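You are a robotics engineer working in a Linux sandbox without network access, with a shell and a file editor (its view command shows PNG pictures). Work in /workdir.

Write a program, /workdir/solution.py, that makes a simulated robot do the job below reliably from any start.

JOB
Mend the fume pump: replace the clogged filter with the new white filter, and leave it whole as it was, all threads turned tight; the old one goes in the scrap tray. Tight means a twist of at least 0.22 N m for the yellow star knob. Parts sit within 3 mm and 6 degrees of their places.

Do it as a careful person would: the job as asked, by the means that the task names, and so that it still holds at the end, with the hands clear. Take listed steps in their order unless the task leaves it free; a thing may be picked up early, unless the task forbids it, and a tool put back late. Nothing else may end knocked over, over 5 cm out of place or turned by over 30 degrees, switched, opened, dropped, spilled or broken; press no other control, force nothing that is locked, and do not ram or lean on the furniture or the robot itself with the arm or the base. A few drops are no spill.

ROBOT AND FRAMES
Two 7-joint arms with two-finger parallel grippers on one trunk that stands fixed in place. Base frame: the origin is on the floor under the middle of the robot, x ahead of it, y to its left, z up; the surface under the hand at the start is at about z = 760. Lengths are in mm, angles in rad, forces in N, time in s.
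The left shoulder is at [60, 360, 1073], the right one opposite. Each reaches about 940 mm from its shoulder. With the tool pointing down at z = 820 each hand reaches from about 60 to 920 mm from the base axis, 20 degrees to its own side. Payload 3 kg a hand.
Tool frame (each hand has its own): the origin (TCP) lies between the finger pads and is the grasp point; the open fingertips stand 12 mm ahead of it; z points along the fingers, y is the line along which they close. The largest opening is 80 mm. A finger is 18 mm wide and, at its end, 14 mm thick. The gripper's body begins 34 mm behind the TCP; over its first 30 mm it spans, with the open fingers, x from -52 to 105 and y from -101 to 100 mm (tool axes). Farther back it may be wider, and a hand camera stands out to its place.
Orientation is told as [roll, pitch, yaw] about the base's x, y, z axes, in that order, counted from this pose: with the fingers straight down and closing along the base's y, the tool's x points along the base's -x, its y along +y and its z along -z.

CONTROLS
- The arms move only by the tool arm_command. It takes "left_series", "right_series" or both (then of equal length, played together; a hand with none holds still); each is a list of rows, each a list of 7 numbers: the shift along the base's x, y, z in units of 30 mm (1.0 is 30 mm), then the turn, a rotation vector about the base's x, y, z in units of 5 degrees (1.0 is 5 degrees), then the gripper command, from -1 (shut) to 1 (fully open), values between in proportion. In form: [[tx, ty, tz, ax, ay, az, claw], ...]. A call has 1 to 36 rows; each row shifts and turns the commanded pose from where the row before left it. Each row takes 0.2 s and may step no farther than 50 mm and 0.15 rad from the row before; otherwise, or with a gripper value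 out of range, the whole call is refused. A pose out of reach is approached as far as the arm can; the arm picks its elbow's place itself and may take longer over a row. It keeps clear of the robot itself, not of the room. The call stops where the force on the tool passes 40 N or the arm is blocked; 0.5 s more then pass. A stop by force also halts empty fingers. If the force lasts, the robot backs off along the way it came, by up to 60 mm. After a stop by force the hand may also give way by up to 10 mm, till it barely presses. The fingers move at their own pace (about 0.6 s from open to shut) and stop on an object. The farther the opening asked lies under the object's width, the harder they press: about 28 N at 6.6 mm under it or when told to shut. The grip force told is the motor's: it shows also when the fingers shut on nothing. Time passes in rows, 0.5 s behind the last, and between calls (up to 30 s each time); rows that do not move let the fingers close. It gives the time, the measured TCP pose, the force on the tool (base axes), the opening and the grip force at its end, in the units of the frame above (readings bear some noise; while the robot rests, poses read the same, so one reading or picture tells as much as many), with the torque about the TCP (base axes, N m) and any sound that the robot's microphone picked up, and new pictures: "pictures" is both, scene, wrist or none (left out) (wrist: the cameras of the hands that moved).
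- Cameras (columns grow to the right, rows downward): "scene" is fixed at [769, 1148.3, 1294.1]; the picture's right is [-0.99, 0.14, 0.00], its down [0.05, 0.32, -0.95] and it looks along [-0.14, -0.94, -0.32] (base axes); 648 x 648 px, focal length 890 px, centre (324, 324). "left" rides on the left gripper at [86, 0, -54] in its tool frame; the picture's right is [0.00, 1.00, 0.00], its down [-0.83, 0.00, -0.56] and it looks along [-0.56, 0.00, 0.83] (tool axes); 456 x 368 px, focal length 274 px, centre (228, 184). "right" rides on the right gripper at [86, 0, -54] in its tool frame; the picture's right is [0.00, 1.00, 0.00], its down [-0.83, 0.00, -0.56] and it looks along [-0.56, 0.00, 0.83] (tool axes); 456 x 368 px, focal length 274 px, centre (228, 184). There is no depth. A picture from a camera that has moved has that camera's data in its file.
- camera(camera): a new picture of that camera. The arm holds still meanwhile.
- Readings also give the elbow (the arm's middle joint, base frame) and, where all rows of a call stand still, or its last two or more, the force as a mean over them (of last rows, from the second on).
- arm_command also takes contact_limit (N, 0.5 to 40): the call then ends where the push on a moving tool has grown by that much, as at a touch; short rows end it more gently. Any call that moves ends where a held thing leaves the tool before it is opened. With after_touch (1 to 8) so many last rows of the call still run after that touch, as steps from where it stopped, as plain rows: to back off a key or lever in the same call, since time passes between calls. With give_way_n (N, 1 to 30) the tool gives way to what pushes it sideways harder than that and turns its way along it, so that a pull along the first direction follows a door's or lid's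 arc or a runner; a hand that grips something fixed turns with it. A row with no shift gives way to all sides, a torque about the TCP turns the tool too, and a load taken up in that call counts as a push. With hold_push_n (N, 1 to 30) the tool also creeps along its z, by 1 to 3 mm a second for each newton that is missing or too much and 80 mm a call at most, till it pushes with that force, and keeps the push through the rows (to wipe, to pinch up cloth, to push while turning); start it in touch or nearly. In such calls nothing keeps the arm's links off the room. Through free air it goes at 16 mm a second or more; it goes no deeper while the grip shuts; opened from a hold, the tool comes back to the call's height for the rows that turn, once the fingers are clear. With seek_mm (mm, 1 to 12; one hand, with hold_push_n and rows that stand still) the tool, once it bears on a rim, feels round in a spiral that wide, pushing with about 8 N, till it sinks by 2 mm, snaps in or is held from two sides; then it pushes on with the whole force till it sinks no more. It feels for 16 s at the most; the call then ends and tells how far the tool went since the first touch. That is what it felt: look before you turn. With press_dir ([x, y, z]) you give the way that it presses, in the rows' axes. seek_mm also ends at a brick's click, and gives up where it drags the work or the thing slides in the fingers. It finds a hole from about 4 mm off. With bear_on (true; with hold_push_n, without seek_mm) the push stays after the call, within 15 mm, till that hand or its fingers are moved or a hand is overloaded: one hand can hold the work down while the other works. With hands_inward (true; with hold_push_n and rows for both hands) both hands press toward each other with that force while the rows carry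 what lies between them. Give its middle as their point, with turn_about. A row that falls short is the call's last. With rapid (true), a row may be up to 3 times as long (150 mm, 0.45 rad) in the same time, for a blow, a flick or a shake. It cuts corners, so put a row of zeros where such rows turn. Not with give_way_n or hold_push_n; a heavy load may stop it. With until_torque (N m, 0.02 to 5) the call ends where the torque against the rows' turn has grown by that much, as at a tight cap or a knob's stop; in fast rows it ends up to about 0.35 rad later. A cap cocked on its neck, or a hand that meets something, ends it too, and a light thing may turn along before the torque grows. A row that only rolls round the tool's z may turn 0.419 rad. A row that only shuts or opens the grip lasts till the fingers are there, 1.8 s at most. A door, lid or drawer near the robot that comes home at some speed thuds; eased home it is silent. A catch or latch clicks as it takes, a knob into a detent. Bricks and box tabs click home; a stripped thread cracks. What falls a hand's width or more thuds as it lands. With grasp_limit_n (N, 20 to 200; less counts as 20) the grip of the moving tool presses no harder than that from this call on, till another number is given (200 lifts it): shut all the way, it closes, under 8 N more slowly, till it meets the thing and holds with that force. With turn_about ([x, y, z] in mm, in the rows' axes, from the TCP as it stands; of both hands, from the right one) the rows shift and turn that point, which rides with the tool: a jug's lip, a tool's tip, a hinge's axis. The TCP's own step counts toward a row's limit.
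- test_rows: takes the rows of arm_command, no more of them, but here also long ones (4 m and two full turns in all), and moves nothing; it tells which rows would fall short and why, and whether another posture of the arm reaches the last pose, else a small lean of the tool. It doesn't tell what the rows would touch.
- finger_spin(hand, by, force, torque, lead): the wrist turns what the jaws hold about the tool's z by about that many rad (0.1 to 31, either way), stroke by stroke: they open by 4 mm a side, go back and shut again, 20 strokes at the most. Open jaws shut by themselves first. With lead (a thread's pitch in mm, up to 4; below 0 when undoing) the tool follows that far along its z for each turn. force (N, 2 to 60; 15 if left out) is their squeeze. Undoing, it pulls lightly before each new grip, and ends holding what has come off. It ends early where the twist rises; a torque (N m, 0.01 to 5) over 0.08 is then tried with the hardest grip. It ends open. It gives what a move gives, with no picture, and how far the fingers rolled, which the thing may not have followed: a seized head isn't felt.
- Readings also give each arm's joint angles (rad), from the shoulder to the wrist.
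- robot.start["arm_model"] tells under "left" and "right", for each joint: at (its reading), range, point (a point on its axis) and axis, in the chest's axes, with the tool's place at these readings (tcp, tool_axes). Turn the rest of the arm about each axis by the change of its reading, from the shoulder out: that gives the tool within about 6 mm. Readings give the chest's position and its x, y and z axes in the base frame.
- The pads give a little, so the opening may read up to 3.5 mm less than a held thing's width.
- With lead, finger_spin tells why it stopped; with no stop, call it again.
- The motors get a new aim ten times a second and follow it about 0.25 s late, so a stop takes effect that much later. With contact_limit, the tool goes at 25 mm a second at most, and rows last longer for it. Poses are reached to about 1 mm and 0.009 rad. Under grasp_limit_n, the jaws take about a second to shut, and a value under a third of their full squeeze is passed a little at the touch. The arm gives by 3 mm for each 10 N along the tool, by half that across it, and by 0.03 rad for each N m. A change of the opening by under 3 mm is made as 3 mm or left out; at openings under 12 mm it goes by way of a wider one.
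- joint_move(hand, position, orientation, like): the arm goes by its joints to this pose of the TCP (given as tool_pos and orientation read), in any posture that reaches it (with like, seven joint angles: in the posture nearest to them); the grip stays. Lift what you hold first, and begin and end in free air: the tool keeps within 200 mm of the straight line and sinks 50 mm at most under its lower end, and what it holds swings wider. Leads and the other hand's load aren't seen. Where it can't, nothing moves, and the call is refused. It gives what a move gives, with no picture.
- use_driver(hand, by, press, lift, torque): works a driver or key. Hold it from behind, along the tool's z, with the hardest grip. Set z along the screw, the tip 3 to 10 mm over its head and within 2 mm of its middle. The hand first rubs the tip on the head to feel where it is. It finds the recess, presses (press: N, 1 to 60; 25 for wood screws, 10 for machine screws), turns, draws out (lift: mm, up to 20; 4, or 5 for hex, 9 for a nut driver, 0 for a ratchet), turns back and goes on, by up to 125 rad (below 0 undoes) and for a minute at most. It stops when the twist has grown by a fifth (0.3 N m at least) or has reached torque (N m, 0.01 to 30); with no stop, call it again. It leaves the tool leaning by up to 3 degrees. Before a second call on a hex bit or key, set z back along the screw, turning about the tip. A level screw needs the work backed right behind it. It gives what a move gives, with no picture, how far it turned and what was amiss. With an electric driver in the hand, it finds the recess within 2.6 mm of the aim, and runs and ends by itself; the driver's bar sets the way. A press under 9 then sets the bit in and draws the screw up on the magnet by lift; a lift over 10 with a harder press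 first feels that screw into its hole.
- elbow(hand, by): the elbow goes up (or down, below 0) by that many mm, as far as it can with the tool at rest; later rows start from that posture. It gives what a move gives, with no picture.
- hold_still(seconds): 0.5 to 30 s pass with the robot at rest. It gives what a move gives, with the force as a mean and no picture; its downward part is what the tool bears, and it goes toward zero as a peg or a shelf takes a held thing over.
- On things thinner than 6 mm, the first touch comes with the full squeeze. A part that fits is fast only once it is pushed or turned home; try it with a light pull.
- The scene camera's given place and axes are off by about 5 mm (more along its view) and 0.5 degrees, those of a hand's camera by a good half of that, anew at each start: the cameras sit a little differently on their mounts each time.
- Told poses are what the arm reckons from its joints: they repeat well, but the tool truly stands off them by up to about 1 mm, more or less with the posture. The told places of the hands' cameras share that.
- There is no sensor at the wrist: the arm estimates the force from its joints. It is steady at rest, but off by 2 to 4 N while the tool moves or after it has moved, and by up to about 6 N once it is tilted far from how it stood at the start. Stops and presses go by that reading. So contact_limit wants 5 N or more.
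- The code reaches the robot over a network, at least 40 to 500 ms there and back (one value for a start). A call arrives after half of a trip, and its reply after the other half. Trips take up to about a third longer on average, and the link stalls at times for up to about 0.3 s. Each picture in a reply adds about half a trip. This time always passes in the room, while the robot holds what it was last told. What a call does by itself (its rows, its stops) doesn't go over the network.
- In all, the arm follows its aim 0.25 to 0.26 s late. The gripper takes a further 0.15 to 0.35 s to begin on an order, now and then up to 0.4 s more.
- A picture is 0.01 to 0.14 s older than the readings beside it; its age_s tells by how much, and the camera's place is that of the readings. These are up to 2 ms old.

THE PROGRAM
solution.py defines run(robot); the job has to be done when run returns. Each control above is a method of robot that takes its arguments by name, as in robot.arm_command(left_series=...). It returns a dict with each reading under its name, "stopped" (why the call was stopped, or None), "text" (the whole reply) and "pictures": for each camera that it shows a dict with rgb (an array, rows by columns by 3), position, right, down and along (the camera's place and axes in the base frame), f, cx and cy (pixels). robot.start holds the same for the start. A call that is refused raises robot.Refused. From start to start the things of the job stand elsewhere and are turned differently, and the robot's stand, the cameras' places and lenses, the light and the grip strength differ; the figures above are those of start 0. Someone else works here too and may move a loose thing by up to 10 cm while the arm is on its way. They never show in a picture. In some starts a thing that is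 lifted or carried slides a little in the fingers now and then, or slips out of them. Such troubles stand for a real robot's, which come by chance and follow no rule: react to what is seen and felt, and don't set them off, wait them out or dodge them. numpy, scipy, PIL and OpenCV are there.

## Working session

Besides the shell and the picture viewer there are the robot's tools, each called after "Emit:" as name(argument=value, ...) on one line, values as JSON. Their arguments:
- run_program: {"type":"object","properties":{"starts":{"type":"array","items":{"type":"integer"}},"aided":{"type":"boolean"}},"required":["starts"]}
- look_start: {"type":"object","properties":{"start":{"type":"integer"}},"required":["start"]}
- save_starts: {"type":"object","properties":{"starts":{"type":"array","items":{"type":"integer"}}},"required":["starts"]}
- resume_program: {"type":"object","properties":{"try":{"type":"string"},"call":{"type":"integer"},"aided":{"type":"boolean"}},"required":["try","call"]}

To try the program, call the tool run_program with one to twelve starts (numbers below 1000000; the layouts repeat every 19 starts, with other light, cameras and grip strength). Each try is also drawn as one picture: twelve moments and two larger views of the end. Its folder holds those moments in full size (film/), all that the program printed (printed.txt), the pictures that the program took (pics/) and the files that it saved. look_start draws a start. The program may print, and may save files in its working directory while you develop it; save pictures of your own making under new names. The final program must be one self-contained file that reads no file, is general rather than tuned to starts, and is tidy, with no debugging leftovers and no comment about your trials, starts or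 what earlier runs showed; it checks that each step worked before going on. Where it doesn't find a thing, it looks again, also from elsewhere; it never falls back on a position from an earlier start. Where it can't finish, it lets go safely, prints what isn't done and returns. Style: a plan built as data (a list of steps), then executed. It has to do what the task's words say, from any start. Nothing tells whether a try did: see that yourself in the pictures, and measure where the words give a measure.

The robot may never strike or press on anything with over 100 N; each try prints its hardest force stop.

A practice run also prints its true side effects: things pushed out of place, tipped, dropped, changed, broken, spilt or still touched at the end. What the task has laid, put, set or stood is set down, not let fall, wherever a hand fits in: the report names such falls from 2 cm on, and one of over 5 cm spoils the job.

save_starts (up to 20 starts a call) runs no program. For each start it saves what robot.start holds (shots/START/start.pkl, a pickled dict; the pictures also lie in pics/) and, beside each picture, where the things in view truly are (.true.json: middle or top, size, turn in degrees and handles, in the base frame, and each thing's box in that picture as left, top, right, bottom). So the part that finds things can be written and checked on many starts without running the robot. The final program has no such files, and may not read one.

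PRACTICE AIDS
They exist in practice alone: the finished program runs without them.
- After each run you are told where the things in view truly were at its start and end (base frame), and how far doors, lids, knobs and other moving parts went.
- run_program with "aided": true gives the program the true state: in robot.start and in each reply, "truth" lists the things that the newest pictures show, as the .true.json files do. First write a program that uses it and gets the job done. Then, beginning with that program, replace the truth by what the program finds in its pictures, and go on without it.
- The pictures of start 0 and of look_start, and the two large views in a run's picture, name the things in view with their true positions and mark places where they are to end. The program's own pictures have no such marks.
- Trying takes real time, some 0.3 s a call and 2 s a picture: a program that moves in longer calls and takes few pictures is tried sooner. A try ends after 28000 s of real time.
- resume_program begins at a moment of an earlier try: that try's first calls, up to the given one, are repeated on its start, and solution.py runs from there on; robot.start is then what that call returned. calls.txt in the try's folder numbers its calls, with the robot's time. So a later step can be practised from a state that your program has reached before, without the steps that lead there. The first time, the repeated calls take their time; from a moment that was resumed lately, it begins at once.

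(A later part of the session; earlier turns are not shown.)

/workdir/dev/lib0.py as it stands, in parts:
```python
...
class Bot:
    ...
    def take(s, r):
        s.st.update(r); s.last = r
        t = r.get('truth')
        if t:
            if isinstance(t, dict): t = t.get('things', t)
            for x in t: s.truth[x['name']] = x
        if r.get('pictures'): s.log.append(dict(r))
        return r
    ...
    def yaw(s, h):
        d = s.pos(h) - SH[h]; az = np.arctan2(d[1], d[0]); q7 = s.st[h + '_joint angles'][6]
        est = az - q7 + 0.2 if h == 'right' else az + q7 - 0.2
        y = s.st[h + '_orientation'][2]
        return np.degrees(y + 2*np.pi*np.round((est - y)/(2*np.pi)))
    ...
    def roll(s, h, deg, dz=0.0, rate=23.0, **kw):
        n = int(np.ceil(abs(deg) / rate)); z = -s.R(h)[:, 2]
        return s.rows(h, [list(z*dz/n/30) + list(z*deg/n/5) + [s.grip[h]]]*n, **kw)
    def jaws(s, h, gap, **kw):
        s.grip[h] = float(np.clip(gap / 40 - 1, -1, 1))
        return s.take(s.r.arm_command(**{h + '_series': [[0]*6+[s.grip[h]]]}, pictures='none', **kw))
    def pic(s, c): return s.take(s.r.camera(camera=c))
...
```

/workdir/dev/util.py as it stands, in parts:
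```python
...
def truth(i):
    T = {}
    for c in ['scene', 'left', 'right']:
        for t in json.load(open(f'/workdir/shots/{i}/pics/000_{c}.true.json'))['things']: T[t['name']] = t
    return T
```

Emit:
run_program(starts=[1,5,9,10,12,14], aided=true)

```text
start 1: the program ran to its end; ended at 75 s after 36 calls; force stops 0; side effects: none; picture: runs/005_start1/film.png
truly, at the start (base frame, mm): white filter middle [564.0, -106.0, 782.0], turned 4.0 degrees; clamp disc middle [635.0, 20.0, 877.0], turned -90.0 degrees; clear cover middle [635.0, 20.0, 861.0], turned -90.0 degrees; yellow star knob middle [635.0, 20.0, 912.0], turned -90.0 degrees; clogged filter middle [635.0, 20.0, 848.0], turned -90.0 degrees; scrap tray top [665.0, 265.0, 762.0], turned -90.0 degrees; scrap tray middle [665.0, 265.0, 770.0], turned -90.0 degrees; parts scale tare button middle [784.0, 405.0, 779.0], slid to -0.0 (shut 0.0, open 2.0); cross screwdriver middle [775.0, 260.0, 772.0], turned -87.0 degrees; fume pump middle [635.0, 57.0, 836.0], turned -90.0 degrees; pliers middle [842.0, 270.0, 768.0], turned -96.0 degrees
truly, at the end (base frame, mm): white filter middle [615.0, -181.0, 782.0], turned 5.0 degrees; clamp disc middle [635.0, 20.0, 877.0], turned -90.0 degrees; clear cover middle [635.0, 20.0, 861.0], turned -90.0 degrees; yellow star knob middle [635.0, 20.0, 912.0], turned -90.0 degrees; clogged filter middle [635.0, 20.0, 848.0], turned -90.0 degrees; scrap tray top [665.0, 265.0, 762.0], turned -90.0 degrees; hex key middle [765.0, -140.0, 762.0], turned -85.0 degrees; marker pen middle [765.0, -300.0, 769.0], turned -94.0 degrees; fume pump middle [635.0, 57.0, 836.0], turned -90.0 degrees; pasted lamp board middle [830.0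, -280.0, 762.0], turned -98.0 degrees; cooling tray middle [850.0, -80.0, 768.0], turned -90.0 degrees; bolt middle [828.0, 38.0, 768.0], turned 28.0 degrees; reflow plate dial middle [917.0, -278.0, 785.0], turned to 0.0 degrees (shut 0.0, open 120.0); nut middle [808.0, 72.0, 765.0], turned -30.0 degrees; scrap tray middle [665.0, 265.0, 770.0], turned -90.0 degrees; fixings tray middle [830.0, 80.0, 769.0], turned -90.0 degrees
truly, parts that move: parts scale tare button slides from 0 (shut) to 2 (open) mm: -0 at the start, -0 to -0 on the way, -0 at the end; cell tester button slides from 0 (shut) to 7 (open) mm: -0 at the start, -0 to -0 on the way, -0 at the end; reflow plate dial turns from 0 (shut) to 120 (open) degrees: 0 at the start, 0 to 0 on the way, 0 at the end; cell tester contact slides from 0 (shut) to 7 (open) mm: -0 at the start, -0 to -0 on the way, -0 at the end
ne, as far along as the tool got stopped in row 8 (right hand): the force on the tool changed by as much as was asked; the commanded pose now lies on the row's line, as far along as the tool got
[40.7] near p=[584.6, -181.0, 880.0] gap=80.1 rel=[30.4, 0.0, -98.0] c=[615.0, -181.0, 782.0] tilt=0  
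[42.1] close p=[615.1, -181.8, 834.6] gap=80.1 rel=[-0.1, 0.8, -52.6] c=[615.0, -181.0, 782.0] tilt=0  
[43.6] at p=[615.9, -181.0, 806.5] gap=80.1 rel=[-0.9, 0.0, -24.5] c=[615.0, -181.0, 782.0] tilt=0  
[46.4] carry p=[614.1, -180.3, 836.2] gap=51.0 rel=[-0.1, -0.7, -24.2] c=[614.0, -181.0, 812.0] tilt=0  
[49.0] carry p=[615.6, -180.2, 959.8] gap=51.0 rel=[-0.6, -0.8, -24.8] c=[615.0, -181.0, 935.0] tilt=0  
[50.9] carry p=[595.2, -310.7, 959.2] gap=51.0 rel=[-0.2, -0.3, -24.2] c=[595.0, -311.0, 935.0] tilt=0  
[53.1] carry p=[615.7, -178.6, 829.9] gap=51.0 rel=[-0.7, -0.4, -24.9] c=[615.0, -179.0, 805.0] tilt=0  
[55.5] set p=[615.2, -179.1, 806.7] gap=51.0 rel=[-0.2, 0.1, -24.7] c=[615.0, -179.0, 782.0] tilt=0 stopped in row 8 (right hand): the force on the tool changed by as much as was asked; the commanded pose now lies on the row's line, as far along as the tool got stopped in row 8 (right hand): the force on the tool changed by as much as was asked; the commanded pose now lies on the row's line, as far along as the tool got
[58.4] near p=[584.8, -179.3, 879.9] gap=80.1 rel=[30.2, 0.3, -97.9] c=[615.0, -179.0, 782.0] tilt=0  
[60.6] close p=[614.4, -180.2, 834.6] gap=80.1 rel=[0.6, 1.2, -52.6] c=[615.0, -179.0, 782.0] tilt=0  
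[62.0] at p=[615.2, -178.8, 807.1] gap=80.1 rel=[-0.2, -0.2, -25.1] c=[615.0, -179.0, 782.0] tilt=0  
[65.7] carry p=[615.0, -178.9, 834.6] gap=51.0 rel=[-1.0, -0.1, -24.6] c=[614.0, -179.0, 810.0] tilt=1  
[67.5] carry p=[614.8, -178.4, 961.1] gap=51.0 rel=[-0.8, -0.6, -25.1] c=[614.0, -179.0, 936.0] tilt=1  
[69.3] carry p=[594.5, -310.5, 959.5] gap=51.0 rel=[-1.5, -0.5, -24.5] c=[593.0, -311.0, 935.0] tilt=1  
[71.6] carry p=[615.5, -180.2, 830.8] gap=51.0 rel=[-0.5, -0.8, -24.8] c=[615.0, -181.0, 806.0] tilt=1  
[74.0] set p=[616.0, -180.8, 807.0] gap=51.0 rel=[-1.0, -0.2, -25.0] c=[615.0, -181.0, 782.0] tilt=0 stopped in row 8 (right hand): the force on the tool changed by as much as was asked; the commanded pose now lies on the row's line, as far along as the tool got stopped in row 8 (right hand): the force on the tool changed by as much as was asked; the commanded pose now lies on the row's line, as far along as the tool got

start 5: the program ran to its end; ended at 77 s after 36 calls; force stops 0; side effects: none; picture: runs/005_start5/film.png
truly, at the start (base frame, mm): white filter middle [817.0, -163.0, 782.0], turned -50.0 degrees; clamp disc middle [735.0, 20.0, 877.0], turned -90.0 degrees; clear cover middle [735.0, 20.0, 861.0], turned -90.0 degrees; yellow star knob middle [735.0, 20.0, 912.0], turned -90.0 degrees; clogged filter middle [735.0, 20.0, 848.0], turned -90.0 degrees; scrap tray top [765.0, 265.0, 762.0], turned -90.0 degrees; scrap tray middle [765.0, 265.0, 770.0], turned -90.0 degrees; fume pump middle [735.0, 57.0, 836.0], turned -90.0 degrees; cross screwdriver middle [875.0, 260.0, 772.0], turned -87.0 degrees
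truly, at the end (base frame, mm): white filter middle [715.0, -179.0, 782.0], turned -49.0 degrees; clamp disc middle [735.0, 20.0, 877.0], turned -90.0 degrees; clear cover middle [735.0, 20.0, 861.0], turned -90.0 degrees; yellow star knob middle [735.0, 20.0, 912.0], turned -90.0 degrees; clogged filter middle [735.0, 20.0, 848.0], turned -90.0 degrees; scrap tray top [765.0, 265.0, 762.0], turned -90.0 degrees; hex key middle [865.0, -140.0, 762.0], turned -85.0 degrees; marker pen middle [865.0, -300.0, 769.0], turned -94.0 degrees; fume pump middle [735.0, 57.0, 836.0], turned -90.0 degrees; pasted lamp board middle [930.0, -280.0, 762.0], turned -98.0 degrees; cooling tray middle [950.0, -80.0, 768.0], turned -90.0 degrees; bolt middle [928.0, 38.0, 768.0], turned 28.0 degrees; reflow plate dial middle [1017.0, -278.0, 785.0], turned to 0.0 degrees (shut 0.0, open 120.0); nut middle [908.0, 72.0, 765.0], turned -30.0 degrees; nut middle [893.0, 103.0, 765.0], turned -50.0 degrees; fixings tray middle [930.0, 80.0, 769.0], turned -90.0 degrees
truly, parts that move: reflow plate dial turns from 0 (shut) to 120 (open) degrees: 0 at the start, 0 to 0 on the way, 0 at the end; cell tester button slides from 0 (shut) to 7 (open) mm: -0 at the start, -0 to -0 on the way, -0 at the end; cell tester contact slides from 0 (shut) to 7 (open) mm: -0 at the start, -0 to -0 on the way, -0 at the end
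the row's line, as far along as the tool got stopped in row 9 (right hand): the force on the tool changed by as much as was asked; the commanded pose now lies on the row's line, as far along as the tool got
[39.3] near p=[684.0, -179.5, 880.8] gap=80.1 rel=[31.0, -0.5, -98.8] c=[715.0, -180.0, 782.0] tilt=0  
[41.0] close p=[715.1, -179.8, 834.7] gap=80.1 rel=[-0.1, -0.2, -52.7] c=[715.0, -180.0, 782.0] tilt=0  
[42.5] at p=[715.1, -180.1, 805.2] gap=80.1 rel=[-0.1, 0.1, -23.2] c=[715.0, -180.0, 782.0] tilt=0  
[46.3] carry p=[715.1, -180.3, 835.9] gap=50.0 rel=[-0.1, 0.3, -22.9] c=[715.0, -180.0, 813.0] tilt=0  
[48.5] carry p=[715.0, -179.1, 960.0] gap=50.0 rel=[0.0, 0.1, -23.0] c=[715.0, -179.0, 937.0] tilt=0  
[50.6] carry p=[695.0, -310.4, 960.3] gap=50.0 rel=[0.0, 0.4, -23.3] c=[695.0, -310.0, 937.0] tilt=0  
[53.0] carry p=[715.6, -180.5, 830.4] gap=50.0 rel=[-0.6, 0.5, -23.4] c=[715.0, -180.0, 807.0] tilt=0  
[55.7] set p=[715.6, -180.4, 805.2] gap=50.0 rel=[-0.6, 0.4, -23.2] c=[715.0, -180.0, 782.0] tilt=0 stopped in row 9 (right hand): the force on the tool changed by as much as was asked; the commanded pose now lies on the row's line, as far along as the tool got stopped in row 9 (right hand): the force on the tool changed by as much as was asked; the commanded pose now lies on the row's line, as far along as the tool got
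[58.8] near p=[684.6, -180.2, 879.5] gap=80.1 rel=[30.4, 0.2, -97.5] c=[715.0, -180.0, 782.0] tilt=0  
[60.4] close p=[716.0, -179.9, 836.6] gap=80.1 rel=[-1.0, -0.1, -54.6] c=[715.0, -180.0, 782.0] tilt=0  
[62.3] at p=[714.1, -179.8, 804.2] gap=80.1 rel=[0.9, -0.2, -22.2] c=[715.0, -180.0, 782.0] tilt=0  
[65.6] carry p=[714.4, -180.3, 835.8] gap=50.4 rel=[0.6, 0.3, -22.8] c=[715.0, -180.0, 813.0] tilt=0  
[67.7] carry p=[714.9, -179.3, 960.4] gap=50.4 rel=[0.1, 0.3, -22.4] c=[715.0, -179.0, 938.0] tilt=0  
[69.9] carry p=[695.1, -310.5, 960.4] gap=50.4 rel=[0.9, 0.5, -22.4] c=[696.0, -310.0, 938.0] tilt=0  
[72.3] carry p=[714.9, -180.3, 829.9] gap=50.4 rel=[0.1, 0.3, -22.9] c=[715.0, -180.0, 807.0] tilt=0  
[75.1] set p=[715.3, -179.9, 804.6] gap=50.0 rel=[0.7, -0.1, -22.6] c=[716.0, -180.0, 782.0] tilt=0 stopped in row 9 (right hand): the force on the tool changed by as much as was asked; the commanded pose now lies on the row's line, as far along as the tool got stopped in row 9 (right hand): the force on the tool changed by as much as was asked; the commanded pose now lies on the row's line, as far along as the tool got

start 9: the program ran to its end; ended at 52 s after 27 calls; force stops 5, the hardest at 47 N; side effects: none; picture: runs/005_start9/film.png
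truly, at the start (base frame, mm): white filter middle [784.0, -102.0, 782.0], turned -153.0 degrees; clamp disc middle [785.0, 20.0, 877.0], turned -90.0 degrees; clear cover middle [785.0, 20.0, 861.0], turned -90.0 degrees; yellow star knob middle [785.0, 20.0, 912.0], turned -90.0 degrees; clogged filter middle [785.0, 20.0, 848.0], turned -90.0 degrees; scrap tray top [815.0, 265.0, 762.0], turned -90.0 degrees
truly, at the end (base frame, mm): white filter middle [784.0, -102.0, 782.0], turned -153.0 degrees; clamp disc middle [786.0, 21.0, 877.0], turned -89.0 degrees; clear cover middle [787.0, 21.0, 861.0], turned -90.0 degrees; yellow star knob middle [786.0, 20.0, 912.0], turned -89.0 degrees; clogged filter middle [786.0, 21.0, 848.0], turned -90.0 degrees; scrap tray top [815.0, 265.0, 762.0], turned -90.0 degrees; fume pump middle [786.0, 57.0, 836.0], turned -90.0 degrees; hex key middle [915.0, -140.0, 762.0], turned -85.0 degrees; cooling tray middle [1000.0, -80.0, 768.0], turned -90.0 degrees; bolt middle [978.0, 38.0, 768.0], turned 28.0 degrees; marker pen middle [915.0, -300.0, 769.0], turned -94.0 degrees; nut middle [958.0, 72.0, 765.0], turned -30.0 degrees; nut middle [943.0, 103.0, 765.0], turned -50.0 degrees; pasted lamp board middle [980.0, -280.0, 762.0], turned -98.0 degrees; fixings tray middle [980.0, 80.0, 769.0], turned -90.0 degrees; nut middle [952.0, 116.0, 765.0], turned -70.0 degrees
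.3] gap=80.0 rel=[10.1, -0.1, -70.3] c=[784.0, -102.0, 782.0] tilt=0 stopped in row 3 (right hand): the force on the tool passed its limit at 40 N (the readings are from after the stop); the commanded pose is now the measured one stops so far: 2, the hardest at 43 N
stopped in row 3 (right hand): the force on the tool passed its limit at 40 N (the readings are from after the stop); the commanded pose is now the measured one
[33.9] at p=[781.9, -94.4, 843.5] gap=80.0 rel=[2.1, -7.6, -61.5] c=[784.0, -102.0, 782.0] tilt=0 stopped in row 5 (right hand): the force on the tool passed its limit at 47 N (the readings are from after the stop); the commanded pose is now the measured one stops so far: 3, the hardest at 47 N
stopped in row 5 (right hand): the force on the tool passed its limit at 47 N (the readings are from after the stop); the commanded pose is now the measured one
[36.6] carry p=[781.9, -100.0, 849.0] gap=0.0 rel=[2.1, -2.0, -67.0] c=[784.0, -102.0, 782.0] tilt=0  stops so far: 3, the hardest at 47 N
[40.2] lost p=[784.2, -101.7, 966.5] gap=79.7 rel=[-0.2, -0.3, -184.5] c=[784.0, -102.0, 782.0] tilt=0  stops so far: 3, the hardest at 47 N
[41.9] near p=[753.7, -102.6, 880.8] gap=79.7 rel=[30.3, 0.6, -98.8] c=[784.0, -102.0, 782.0] tilt=0  stops so far: 3, the hardest at 47 N
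[43.4] close p=[773.9, -102.5, 851.8] gap=79.7 rel=[10.1, 0.5, -69.8] c=[784.0, -102.0, 782.0] tilt=0 stopped in row 3 (right hand): the force on the tool passed its limit at 40 N (the readings are from after the stop); the commanded pose is now the measured one stops so far: 4, the hardest at 47 N
stopped in row 3 (right hand): the force on the tool passed its limit at 40 N (the readings are from after the stop); the commanded pose is now the measured one
[45.3] at p=[782.8, -95.8, 844.1] gap=79.7 rel=[1.2, -6.2, -62.1] c=[784.0, -102.0, 782.0] tilt=0 stopped in row 5 (right hand): the force on the tool passed its limit at 44 N (the readings are from after the stop); the commanded pose is now the measured one stops so far: 5, the hardest at 47 N
stopped in row 5 (right hand): the force on the tool passed its limit at 44 N (the readings are from after the stop); the commanded pose is now the measured one
[48.3] carry p=[782.8, -100.5, 849.0] gap=0.0 rel=[1.2, -1.5, -67.0] c=[784.0, -102.0, 782.0] tilt=0  stops so far: 5, the hardest at 47 N
[51.8] lost p=[783.8, -102.4, 967.2] gap=80.0 rel=[0.2, 0.4, -185.2] c=[784.0, -102.0, 782.0] tilt=0  stops so far: 5, the hardest at 47 N

start 10: the program ran to its end; ended at 70 s after 36 calls; force stops 0; side effects: none; picture: runs/005_start10/film.png
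truly, at the start (base frame, mm): white filter middle [692.0, -257.0, 782.0], turned -141.0 degrees; clamp disc middle [785.0, -80.0, 877.0], turned -90.0 degrees; clear cover middle [785.0, -80.0, 861.0], turned -90.0 degrees; yellow star knob middle [785.0, -80.0, 912.0], turned -90.0 degrees; clogged filter middle [785.0, -80.0, 848.0], turned -90.0 degrees; scrap tray top [815.0, 165.0, 762.0], turned -90.0 degrees
truly, at the end (base frame, mm): white filter middle [765.0, -280.0, 782.0], turned -140.0 degrees; clamp disc middle [785.0, -80.0, 877.0], turned -90.0 degrees; clear cover middle [785.0, -80.0, 861.0], turned -90.0 degrees; yellow star knob middle [785.0, -80.0, 912.0], turned -90.0 degrees; clogged filter middle [785.0, -80.0, 848.0], turned -90.0 degrees; scrap tray top [815.0, 165.0, 762.0], turned -90.0 degrees; hex key middle [915.0, -240.0, 762.0], turned -85.0 degrees; marker pen middle [915.0, -400.0, 769.0], turned -94.0 degrees; fume pump middle [785.0, -43.0, 836.0], turned -90.0 degrees; pasted lamp board middle [980.0, -380.0, 762.0], turned -98.0 degrees; cooling tray middle [1000.0, -180.0, 768.0], turned -90.0 degrees; bolt middle [978.0, -62.0, 768.0], turned 28.0 degrees; reflow plate dial middle [1067.0, -378.0, 785.0], turned to 0.0 degrees (shut 0.0, open 120.0); nut middle [958.0, -28.0, 765.0], turned -30.0 degrees; nut middle [943.0, 3.0, 765.0], turned -50.0 degrees; fixings tray middle [980.0, -20.0, 769.0], turned -90.0 degrees
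truly, parts that move: reflow plate dial turns from 0 (shut) to 120 (open) degrees: 0 at the start, 0 to 0 on the way, 0 at the end; cell tester button slides from 0 (shut) to 7 (open) mm: -0 at the start, -0 to -0 on the way, -0 at the end; cell tester contact slides from 0 (shut) to 7 (open) mm: -0 at the start, -0 to -0 on the way, -0 at the end
row's line, as far along as the tool got stopped in row 9 (right hand): the force on the tool changed by as much as was asked; the commanded pose now lies on the row's line, as far along as the tool got
[36.0] near p=[734.1, -280.9, 880.6] gap=79.9 rel=[30.9, -0.1, -98.6] c=[765.0, -281.0, 782.0] tilt=0  
[37.6] close p=[766.0, -280.5, 834.2] gap=79.9 rel=[-1.0, -0.5, -52.2] c=[765.0, -281.0, 782.0] tilt=0  
[39.0] at p=[765.1, -281.3, 806.6] gap=79.9 rel=[-0.1, 0.3, -24.6] c=[765.0, -281.0, 782.0] tilt=0  
[42.0] carry p=[764.7, -281.6, 835.9] gap=50.3 rel=[0.3, -0.4, -23.9] c=[765.0, -282.0, 812.0] tilt=0  
[43.8] carry p=[765.0, -281.0, 959.5] gap=50.3 rel=[0.0, 0.0, -24.5] c=[765.0, -281.0, 935.0] tilt=0  
[45.8] carry p=[745.3, -410.2, 959.9] gap=50.3 rel=[-0.3, 0.2, -23.9] c=[745.0, -410.0, 936.0] tilt=0  
[48.0] carry p=[765.4, -279.8, 829.8] gap=50.3 rel=[-0.4, -0.2, -23.8] c=[765.0, -280.0, 806.0] tilt=0  
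[50.6] set p=[765.6, -280.0, 806.0] gap=50.3 rel=[-0.6, 0.0, -24.0] c=[765.0, -280.0, 782.0] tilt=0 stopped in row 9 (right hand): the force on the tool changed by as much as was asked; the commanded pose now lies on the row's line, as far along as the tool got stopped in row 9 (right hand): the force on the tool changed by as much as was asked; the commanded pose now lies on the row's line, as far along as the tool got
[53.4] near p=[734.3, -279.2, 880.2] gap=79.9 rel=[30.7, -0.8, -98.2] c=[765.0, -280.0, 782.0] tilt=0  
[54.8] close p=[764.8, -281.0, 834.9] gap=79.9 rel=[0.2, 1.0, -52.9] c=[765.0, -280.0, 782.0] tilt=0  
[56.4] at p=[764.9, -279.1, 805.9] gap=79.9 rel=[0.1, -0.9, -23.9] c=[765.0, -280.0, 782.0] tilt=0  
[59.9] carry p=[765.2, -280.1, 836.3] gap=50.3 rel=[-0.2, 0.1, -23.3] c=[765.0, -280.0, 813.0] tilt=1  
[61.7] carry p=[764.8, -280.3, 959.8] gap=50.3 rel=[0.2, 0.3, -23.8] c=[765.0, -280.0, 936.0] tilt=0  
[63.6] carry p=[744.8, -409.8, 959.9] gap=50.3 rel=[0.2, -0.2, -23.9] c=[745.0, -410.0, 936.0] tilt=0  
[65.8] carry p=[765.4, -280.6, 829.8] gap=50.3 rel=[0.6, -0.4, -23.8] c=[766.0, -281.0, 806.0] tilt=0  
[68.4] set p=[766.4, -280.1, 805.8] gap=50.3 rel=[-0.4, 0.1, -23.8] c=[766.0, -280.0, 782.0] tilt=0 stopped in row 9 (right hand): the force on the tool changed by as much as was asked; the commanded pose now lies on the row's line, as far along as the tool got stopped in row 9 (right hand): the force on the tool changed by as much as was asked; the commanded pose now lies on the row's line, as far along as the tool got

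start 12: the program ran to its end; ended at 74 s after 36 calls; force stops 0; side effects: none; picture: runs/005_start12/film.png
truly, at the start (base frame, mm): white filter middle [774.0, -230.0, 782.0], turned 152.0 degrees; clamp disc middle [735.0, -80.0, 877.0], turned -90.0 degrees; clear cover middle [735.0, -80.0, 861.0], turned -90.0 degrees; yellow star knob middle [735.0, -80.0, 912.0], turned -90.0 degrees; clogged filter middle [735.0, -80.0, 848.0], turned -90.0 degrees; scrap tray top [765.0, 165.0, 762.0], turned -90.0 degrees; scrap tray middle [765.0, 165.0, 770.0], turned -90.0 degrees; fume pump middle [735.0, -43.0, 836.0], turned -90.0 degrees; cross screwdriver middle [875.0, 160.0, 772.0], turned -87.0 degrees; parts scale tare button middle [884.0, 305.0, 779.0], slid to -0.0 (shut 0.0, open 2.0); sticky notes middle [1090.0, 240.0, 1125.0], turned -90.0 degrees; pliers middle [942.0, 170.0, 768.0], turned -96.0 degrees; nut middle [902.0, 16.0, 765.0], turned -70.0 degrees
truly, at the end (base frame, mm): white filter middle [714.0, -280.0, 782.0], turned 152.0 degrees; clamp disc middle [735.0, -80.0, 877.0], turned -90.0 degrees; clear cover middle [735.0, -80.0, 861.0], turned -90.0 degrees; clogged filter middle [735.0, -80.0, 848.0], turned -90.0 degrees; scrap tray top [765.0, 165.0, 762.0], turned -90.0 degrees; hex key middle [865.0, -240.0, 762.0], turned -85.0 degrees; marker pen middle [865.0, -400.0, 769.0], turned -94.0 degrees; fume pump middle [735.0, -43.0, 836.0], turned -90.0 degrees; pasted lamp board middle [930.0, -380.0, 762.0], turned -98.0 degrees; cooling tray middle [950.0, -180.0, 768.0], turned -90.0 degrees; bolt middle [928.0, -62.0, 768.0], turned 28.0 degrees; reflow plate dial middle [1017.0, -378.0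, 785.0], turned to 0.0 degrees (shut 0.0, open 120.0); nut middle [908.0, -28.0, 765.0], turned -30.0 degrees; fixings tray middle [930.0, -20.0, 769.0], turned -90.0 degrees; bolt middle [957.0, -38.0, 768.0], turned -62.0 degrees; cell tester middle [966.0, -530.0, 776.0], turned -90.0 degrees
truly, parts that move: parts scale tare button slides from 0 (shut) to 2 (open) mm: -0 at the start, -0 to -0 on the way, -0 at the end; reflow plate dial turns from 0 (shut) to 120 (open) degrees: 0 at the start, 0 to 0 on the way, 0 at the end; cell tester button slides from 0 (shut) to 7 (open) mm: -0 at the start, -0 to -0 on the way, -0 at the end; cell tester contact slides from 0 (shut) to 7 (open) mm: -0 at the start, -0 to -0 on the way, -0 at the end
's line, as far along as the tool got stopped in row 9 (right hand): the force on the tool changed by as much as was asked; the commanded pose now lies on the row's line, as far along as the tool got
[38.4] near p=[685.1, -281.3, 880.2] gap=80.0 rel=[30.9, 0.3, -98.2] c=[716.0, -281.0, 782.0] tilt=0  
[40.0] close p=[716.8, -280.5, 835.1] gap=80.0 rel=[-0.8, -0.5, -53.1] c=[716.0, -281.0, 782.0] tilt=0  
[41.5] at p=[716.2, -281.4, 805.4] gap=80.0 rel=[-0.2, 0.4, -23.4] c=[716.0, -281.0, 782.0] tilt=0  
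[44.7] carry p=[715.8, -280.5, 836.0] gap=51.0 rel=[0.2, -0.5, -23.0] c=[716.0, -281.0, 813.0] tilt=0  
[46.5] carry p=[715.8, -281.1, 960.2] gap=51.0 rel=[0.2, 0.1, -24.2] c=[716.0, -281.0, 936.0] tilt=0  
[48.5] carry p=[694.8, -409.6, 960.1] gap=51.0 rel=[0.2, -0.4, -24.1] c=[695.0, -410.0, 936.0] tilt=0  
[50.8] carry p=[715.4, -280.7, 829.9] gap=51.0 rel=[0.6, -0.3, -23.9] c=[716.0, -281.0, 806.0] tilt=0  
[53.4] set p=[715.7, -280.5, 805.6] gap=51.0 rel=[0.3, -0.5, -23.6] c=[716.0, -281.0, 782.0] tilt=0 stopped in row 8 (right hand): the force on the tool changed by as much as was asked; the commanded pose now lies on the row's line, as far along as the tool got stopped in row 8 (right hand): the force on the tool changed by as much as was asked; the commanded pose now lies on the row's line, as far along as the tool got
[56.3] near p=[685.1, -281.5, 879.3] gap=80.0 rel=[30.9, 0.5, -97.3] c=[716.0, -281.0, 782.0] tilt=0  
[58.0] close p=[716.4, -279.8, 835.5] gap=80.0 rel=[-0.4, -1.2, -53.5] c=[716.0, -281.0, 782.0] tilt=0  
[59.4] at p=[716.1, -281.2, 805.7] gap=80.0 rel=[-0.1, 0.2, -23.7] c=[716.0, -281.0, 782.0] tilt=0  
[62.6] carry p=[716.1, -281.0, 835.4] gap=51.0 rel=[-0.1, 0.0, -24.4] c=[716.0, -281.0, 811.0] tilt=0  
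[64.5] carry p=[715.5, -281.5, 961.4] gap=51.0 rel=[-0.5, -0.5, -24.4] c=[715.0, -282.0, 937.0] tilt=0  
[67.2] carry p=[696.0, -408.9, 959.1] gap=51.0 rel=[-1.0, -0.1, -24.1] c=[695.0, -409.0, 935.0] tilt=0  
[69.5] carry p=[714.3, -279.8, 830.2] gap=51.0 rel=[-0.3, -0.2, -24.2] c=[714.0, -280.0, 806.0] tilt=0  
[72.1] set p=[715.2, -280.2, 806.1] gap=51.0 rel=[-0.2, 0.2, -24.1] c=[715.0, -280.0, 782.0] tilt=0 stopped in row 9 (right hand): the force on the tool changed by as much as was asked; the commanded pose now lies on the row's line, as far along as the tool got stopped in row 9 (right hand): the force on the tool changed by as much as was asked; the commanded pose now lies on the row's line, as far along as the tool got

start 14: the program ran to its end; ended at 67 s after 36 calls; force stops 0; side effects: none; picture: runs/005_start14/film.png
truly, at the start (base frame, mm): white filter middle [632.0, -142.0, 782.0], turned 171.0 degrees; clamp disc middle [685.0, -30.0, 877.0], turned -90.0 degrees; clear cover middle [685.0, -30.0, 861.0], turned -90.0 degrees; yellow star knob middle [685.0, -30.0, 912.0], turned -90.0 degrees; clogged filter middle [685.0, -30.0, 848.0], turned -90.0 degrees; scrap tray top [715.0, 215.0, 762.0], turned -90.0 degrees; scrap tray middle [715.0, 215.0, 770.0], turned -90.0 degrees; fume pump middle [685.0, 7.0, 836.0], turned -90.0 degrees
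truly, at the end (base frame, mm): white filter middle [665.0, -231.0, 782.0], turned 169.0 degrees; clamp disc middle [685.0, -30.0, 877.0], turned -90.0 degrees; clear cover middle [685.0, -30.0, 861.0], turned -90.0 degrees; yellow star knob middle [685.0, -30.0, 912.0], turned -90.0 degrees; clogged filter middle [685.0, -30.0, 848.0], turned -90.0 degrees; scrap tray top [715.0, 215.0, 762.0], turned -90.0 degrees; hex key middle [815.0, -190.0, 762.0], turned -85.0 degrees; marker pen middle [815.0, -350.0, 769.0], turned -94.0 degrees; fume pump middle [685.0, 7.0, 836.0], turned -90.0 degrees; cooling tray middle [900.0, -130.0, 768.0], turned -90.0 degrees; bolt middle [878.0, -12.0, 768.0], turned 28.0 degrees; reflow plate dial middle [967.0, -328.0, 785.0], turned to 0.0 degrees (shut 0.0, open 120.0); fixings tray middle [880.0, 30.0, 769.0], turned -90.0 degrees; bolt middle [907.0, 12.0, 768.0], turned -62.0 degrees; cell tester middle [916.0, -480.0, 776.0], turned -90.0 degrees; bolt middle [894.0, 45.0, 768.0], turned 13.0 degrees
truly, parts that move: parts scale tare button slides from 0 (shut) to 2 (open) mm: -0 at the start, -0 to -0 on the way, -0 at the end; cell tester button slides from 0 (shut) to 7 (open) mm: -0 at the start, -0 to -0 on the way, -0 at the end; cell tester contact slides from 0 (shut) to 7 (open) mm: -0 at the start, -0 to -0 on the way, -0 at the end; reflow plate dial turns from 0 (shut) to 120 (open) degrees: 0 at the start, 0 to 0 on the way, 0 at the end
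 row's line, as far along as the tool got stopped in row 9 (right hand): the force on the tool changed by as much as was asked; the commanded pose now lies on the row's line, as far along as the tool got
[35.3] near p=[634.5, -230.4, 880.3] gap=80.0 rel=[30.5, 0.4, -98.3] c=[665.0, -230.0, 782.0] tilt=0  
[36.6] close p=[665.1, -230.2, 834.7] gap=80.0 rel=[-0.1, 0.2, -52.7] c=[665.0, -230.0, 782.0] tilt=0  
[37.8] at p=[665.7, -230.0, 805.9] gap=80.0 rel=[-0.7, 0.0, -23.9] c=[665.0, -230.0, 782.0] tilt=0  
[41.1] carry p=[665.2, -229.9, 835.7] gap=50.4 rel=[-0.2, -0.1, -23.7] c=[665.0, -230.0, 812.0] tilt=0  
[42.8] carry p=[665.3, -229.4, 960.4] gap=50.4 rel=[-0.3, -0.6, -23.4] c=[665.0, -230.0, 937.0] tilt=0  
[44.4] carry p=[644.9, -359.2, 960.1] gap=50.4 rel=[0.1, 0.2, -24.1] c=[645.0, -359.0, 936.0] tilt=0  
[46.5] carry p=[665.2, -230.8, 830.2] gap=50.4 rel=[-0.2, -0.2, -24.2] c=[665.0, -231.0, 806.0] tilt=0  
[48.8] set p=[665.4, -231.0, 806.0] gap=50.4 rel=[-0.4, 0.0, -24.0] c=[665.0, -231.0, 782.0] tilt=0 stopped in row 8 (right hand): the force on the tool changed by as much as was asked; the commanded pose now lies on the row's line, as far along as the tool got stopped in row 8 (right hand): the force on the tool changed by as much as was asked; the commanded pose now lies on the row's line, as far along as the tool got
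[51.2] near p=[634.7, -230.4, 880.5] gap=80.0 rel=[30.3, -0.6, -98.5] c=[665.0, -231.0, 782.0] tilt=0  
[52.6] close p=[665.3, -230.8, 834.6] gap=80.0 rel=[-0.3, -0.2, -52.6] c=[665.0, -231.0, 782.0] tilt=0  
[53.8] at p=[664.7, -231.3, 805.9] gap=80.0 rel=[0.3, 0.3, -23.9] c=[665.0, -231.0, 782.0] tilt=0  
[56.4] carry p=[665.3, -230.9, 836.1] gap=50.4 rel=[0.7, -0.1, -24.1] c=[666.0, -231.0, 812.0] tilt=0  
[58.0] carry p=[664.9, -231.4, 959.5] gap=50.4 rel=[0.1, 0.4, -24.5] c=[665.0, -231.0, 935.0] tilt=1  
[60.4] carry p=[645.3, -358.4, 960.1] gap=50.4 rel=[0.7, 0.4, -24.1] c=[646.0, -358.0, 936.0] tilt=0  
[63.2] carry p=[664.0, -231.0, 830.2] gap=50.4 rel=[1.0, 0.0, -24.2] c=[665.0, -231.0, 806.0] tilt=0  
[65.5] set p=[664.5, -230.7, 806.2] gap=50.3 rel=[0.5, -0.3, -24.2] c=[665.0, -231.0, 782.0] tilt=0 stopped in row 8 (right hand): the force on the tool changed by as much as was asked; the commanded pose now lies on the row's line, as far along as the tool got stopped in row 8 (right hand): the force on the tool changed by as much as was asked; the commanded pose now lies on the row's line, as far along as the tool got
```

```bash
ls -l --time-style=full-iso /workdir/runs
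```

```text
total 36
drwxr-xr-x 4 agent agent 4096 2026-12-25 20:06:17.138423656 +0000 002_start3
drwxr-xr-x 4 agent agent 4096 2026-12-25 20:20:19.590385822 +0000 003_start3
drwxr-xr-x 4 agent agent 4096 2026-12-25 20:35:41.214344433 +0000 004_start3
drwxr-xr-x 4 agent agent 4096 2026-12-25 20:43:54.478322281 +0000 005_start1
drwxr-xr-x 4 agent agent 4096 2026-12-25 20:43:10.606324252 +0000 005_start10
drwxr-xr-x 4 agent agent 4096 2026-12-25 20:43:09.218324314 +0000 005_start12
drwxr-xr-x 4 agent agent 4096 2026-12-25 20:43:41.518322863 +0000 005_start14
drwxr-xr-x 4 agent agent 4096 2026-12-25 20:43:21.066323782 +0000 005_start5
drwxr-xr-x 4 agent agent 4096 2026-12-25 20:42:47.890325272 +0000 005_start9
```

```bash
cd /workdir; for s in 1 5 9 10 12 14; do echo "== $s"; grep -E "survey|look|near|close" runs/005_start$s/printed.txt | head -4 | sed -E 's/ p=.*c=/ /' | cut -c1-60 | tr '\n' ';'; echo; grep -E "carry" runs/005_start$s/printed.txt | head -4 | sed -E 's/.*rel=//; s/c=.*tilt/t/' | cut -c1-30| tr '\n' ';'; echo; done; grep cal runs/005_start9/printed.txt | cut -c1-250
```

```text
== 1
[3.4] survey [564.0, -106.0, 782.0] tilt=0  ;[19.1] look [564.0, -106.0, 782.0] tilt=0  ;[20.7] near [564.0, -106.0, 782.0] tilt=0  ;[22.3] close [564.0, -106.0, 782.0] tilt=0  ;
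[0.6, -0.3, -24.4] t=0  ;[0.4, -0.4, -23.9] t=0  ;[0.2, -0.5, -24.3] t=0  ;[0.9, -0.8, -23.7] t=0  ;
== 5
[3.0] survey [817.0, -163.0, 782.0] tilt=0  ;[18.0] look [817.0, -163.0, 782.0] tilt=0  ;[19.7] near [817.0, -163.0, 782.0] tilt=0  ;[21.4] close [817.0, -163.0, 782.0] tilt=0  ;
[-0.6, 0.0, -23.6] t=0  ;[-1.0, 0.9, -24.0] t=1  ;[-0.4, -0.1, -24.0] t=0  ;[-0.5, 0.0, -23.7] t=0  ;
== 9
[2.9] survey [784.0, -102.0, 782.0] tilt=0  ;[17.8] look [784.0, -102.0, 782.0] tilt=0  ;[19.3] near [784.0, -102.0, 782.0] tilt=0  ;[20.8] close [784.0, -102.0, 782.0] tilt=0  ;
[0.9, -0.4, -67.0] t=0  stops ;[2.1, -2.0, -67.0] t=0  stops ;[1.2, -1.5, -67.0] t=0  stops ;
== 10
[2.9] survey [692.0, -257.0, 782.0] tilt=0  ;[17.1] look [692.0, -257.0, 782.0] tilt=0  ;[18.5] near [692.0, -257.0, 782.0] tilt=0  ;[20.1] close [692.0, -257.0, 782.0] tilt=0  ;
[0.2, -0.1, -24.0] t=0  ;[-0.4, 0.2, -24.3] t=0  ;[0.7, -0.3, -24.3] t=0  ;[0.1, -0.3, -24.4] t=0  ;
== 12
[3.8] survey [774.0, -230.0, 782.0] tilt=0  ;[18.0] look [774.0, -230.0, 782.0] tilt=0  ;[19.7] near [774.0, -230.0, 782.0] tilt=0  ;[21.3] close [774.0, -230.0, 782.0] tilt=0  ;
[-0.1, -0.1, -22.9] t=1  ;[0.4, -0.7, -23.6] t=0  ;[0.4, -0.8, -23.5] t=0  ;[1.0, -0.5, -22.9] t=0  ;
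== 14
[3.6] survey [632.0, -142.0, 782.0] tilt=0  ;[17.8] look [632.0, -142.0, 782.0] tilt=0  ;[19.1] near [632.0, -142.0, 782.0] tilt=0  ;[20.3] close [632.0, -142.0, 782.0] tilt=0  ;
[-0.2, -0.3, -23.0] t=0  ;[-0.1, 0.3, -23.8] t=1  ;[0.1, -0.4, -23.8] t=0  ;[0.2, -0.3, -23.3] t=1  ;
[4.8] cal r p=[745.3, -0.6, 1012.7] o=[0.007, 0.002, 0.489] F=[-0.1, 0.0, 1.0] Tz=-0.01 gap=80.0 gf=0.1 q=[0.37, 0.88, 0.22, 0.9, -0.16, 1.38, 0.05]  
[8.1] cal r p=[745.0, -0.6, 973.6] o=[-0.005, 0.0, 2.051] F=[-1.3, 0.3, 0.5] Tz=-0.01 gap=80.0 gf=0.0 q=[0.24, 0.9, 0.43, 1.0, -0.35, 1.29, -1.43]  
[11.7] cal r p=[745.4, -0.6, 975.2] o=[0.0, 0.0, -2.66] F=[-1.0, 0.3, -1.0] Tz=-0.07 gap=80.0 gf=0.0 q=[0.15, 0.96, 0.63, 0.98, -0.52, 1.34, -2.95]  
```

```bash
cd /workdir; cat > dev/e5.py <<'EOF'
KNOB = 'yellow star knob'
def run(robot):
    import sys
    b = Bot(robot)
    old = sys.stdout; sys.stdout = open('log.txt', 'w')
    try: go(b, robot)
    finally: sys.stdout.close(); sys.stdout = old
def go(b, robot):
    h = 'right'
    def S(tag):
        st = b.st
        print(f"[{st['time_s']:.1f}] {tag} p={st[h+'_tool_pos']} yaw={b.yaw(h):.1f} F={st[h+'_force']} T={st[h+'_ft_torque']} gap={st[h+'_finger_gap']} gf={st[h+'_grip_force']} {b.last['text'].split('chest axes')[1].split(']]')[1].strip()[:200]}")
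    def T():
        b.pic(h); t = b.truth[KNOB]; print('     true', t['centre'], t['yaw'], b.truth['fume pump']['centre'], b.truth['fume pump']['yaw'])
    print(robot.test_rows(right_series=[[10,0,0,0,0,0,-1],[10,0,0,0,0,0,-1]]))
    print(robot.test_rows(right_series=[[1,0,0,0,0,0,-1]]))
    for i in range(8):
        b.jaws(h, 46); b.roll(h, 240); b.jaws(h, 0); S('grip')
        r = b.roll(h, -240, -0.67, until_torque=0.2); S('stroke'); T()
        if r['stopped']: break
    b.take(robot.hold_still(seconds=1)); S('still')
    b.jaws(h, 46); S('open'); T()
    b.roll(h, 60); b.jaws(h, 0); S('grip'); T()
    for i in range(10):
        b.roll(h, -3); S('step')
        if i % 3 == 0: T()
        if abs(b.st[h + '_ft_torque'][2]) > 0.55: break
    T()
    b.jaws(h, 46); S('open'); T(); b.jaws(h, 0); S('grip')
    for i in range(12):
        b.roll(h, 2); S('undo')
        if i % 3 == 0: T()
    b.roll(h, 60); S('undo'); T()
    b.take(robot.finger_spin(hand=h, by=4.0, force=20, lead=1.0, torque=0.35)); S('spin'); T()
    b.jaws(h, 0); S('grip')
    for i in range(10):
        b.roll(h, 2); S('undo')
    T()
EOF
cat dev/lib0.py dev/e5.py > solution.py
```

```text
(no output)
```

Emit:
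resume_program(try="004_start3", call=136, aided=true)

```text
start 3: the program ran to its end; ended at 667 s after 93 calls; force stops 0; side effects: pump knob is still touched; picture: runs/006_start3/film.png
truly, at the start (base frame, mm): white filter middle [489.0, -95.0, 782.0], turned 102.0 degrees; clamp disc middle [585.0, 20.0, 877.0], turned -90.0 degrees; clear cover middle [585.0, 20.0, 861.0], turned -90.0 degrees; yellow star knob middle [585.0, 20.0, 912.0], turned -90.0 degrees; clogged filter middle [585.0, 20.0, 848.0], turned -90.0 degrees; scrap tray top [615.0, 265.0, 762.0], turned -90.0 degrees; fume pump middle [585.0, 57.0, 836.0], turned -90.0 degrees; hex key middle [715.0, -140.0, 762.0], turned -85.0 degrees; scrap tray middle [615.0, 265.0, 770.0], turned -90.0 degrees; marker pen middle [715.0, -300.0, 769.0], turned -94.0 degrees; cooling tray middle [800.0, -80.0, 768.0], turned -90.0 degrees; pasted lamp board middle [780.0, -280.0, 762.0], turned -98.0 degrees; cross screwdriver middle [725.0, 260.0, 772.0], turned -87.0 degrees; reflow plate dial middle [867.0, -278.0, 785.0], turned to 0.0 degrees (shut 0.0, open 120.0); bolt middle [778.0, 38.0, 768.0], turned 28.0 degrees; nut middle [747.0, 131.0, 765.0], turned -90.0 degrees
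truly, at the end (base frame, mm): white filter middle [585.0, 20.0, 848.0], turned 108.0 degrees; clamp disc middle [586.0, 20.0, 877.0], turned -85.0 degrees; clear cover middle [586.0, 20.0, 860.0], turned -82.0 degrees; yellow star knob middle [585.0, 20.0, 912.0], turned -32.0 degrees; clogged filter middle [615.0, 264.0, 784.0], turned -60.0 degrees; scrap tray top [615.0, 265.0, 762.0], turned -90.0 degrees; fume pump middle [581.0, 56.0, 836.0], turned -83.0 degrees; nut middle [743.0, 103.0, 765.0], turned -50.0 degrees; nut middle [758.0, 72.0, 765.0], turned -30.0 degrees; bolt middle [778.0, 38.0, 768.0], turned 28.0 degrees; nut middle [752.0, 116.0, 765.0], turned -70.0 degrees; fixings tray middle [780.0, 80.0, 769.0], turned -90.0 degrees; hex key middle [715.0, -140.0, 762.0], turned -85.0 degrees; scrap tray middle [615.0, 265.0, 770.0], turned -90.0 degrees; bolt middle [794.0, 95.0, 768.0], turned 13.0 degrees; bolt middle [807.0, 62.0, 768.0], turned -62.0 degrees
truly, parts that move: reflow plate dial turns from 0 (shut) to 120 (open) degrees: 0 at the start, 0 to 0 on the way, 0 at the end; cell tester button slides from 0 (shut) to 7 (open) mm: -0 at the start, -0 to -0 on the way, -0 at the end; cell tester contact slides from 0 (shut) to 7 (open) mm: -0 at the start, -0 to -0 on the way, -0 at the end; parts scale tare button slides from 0 (shut) to 2 (open) mm: -0 at the start, -0 to -0 on the way, -0 at the end
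```

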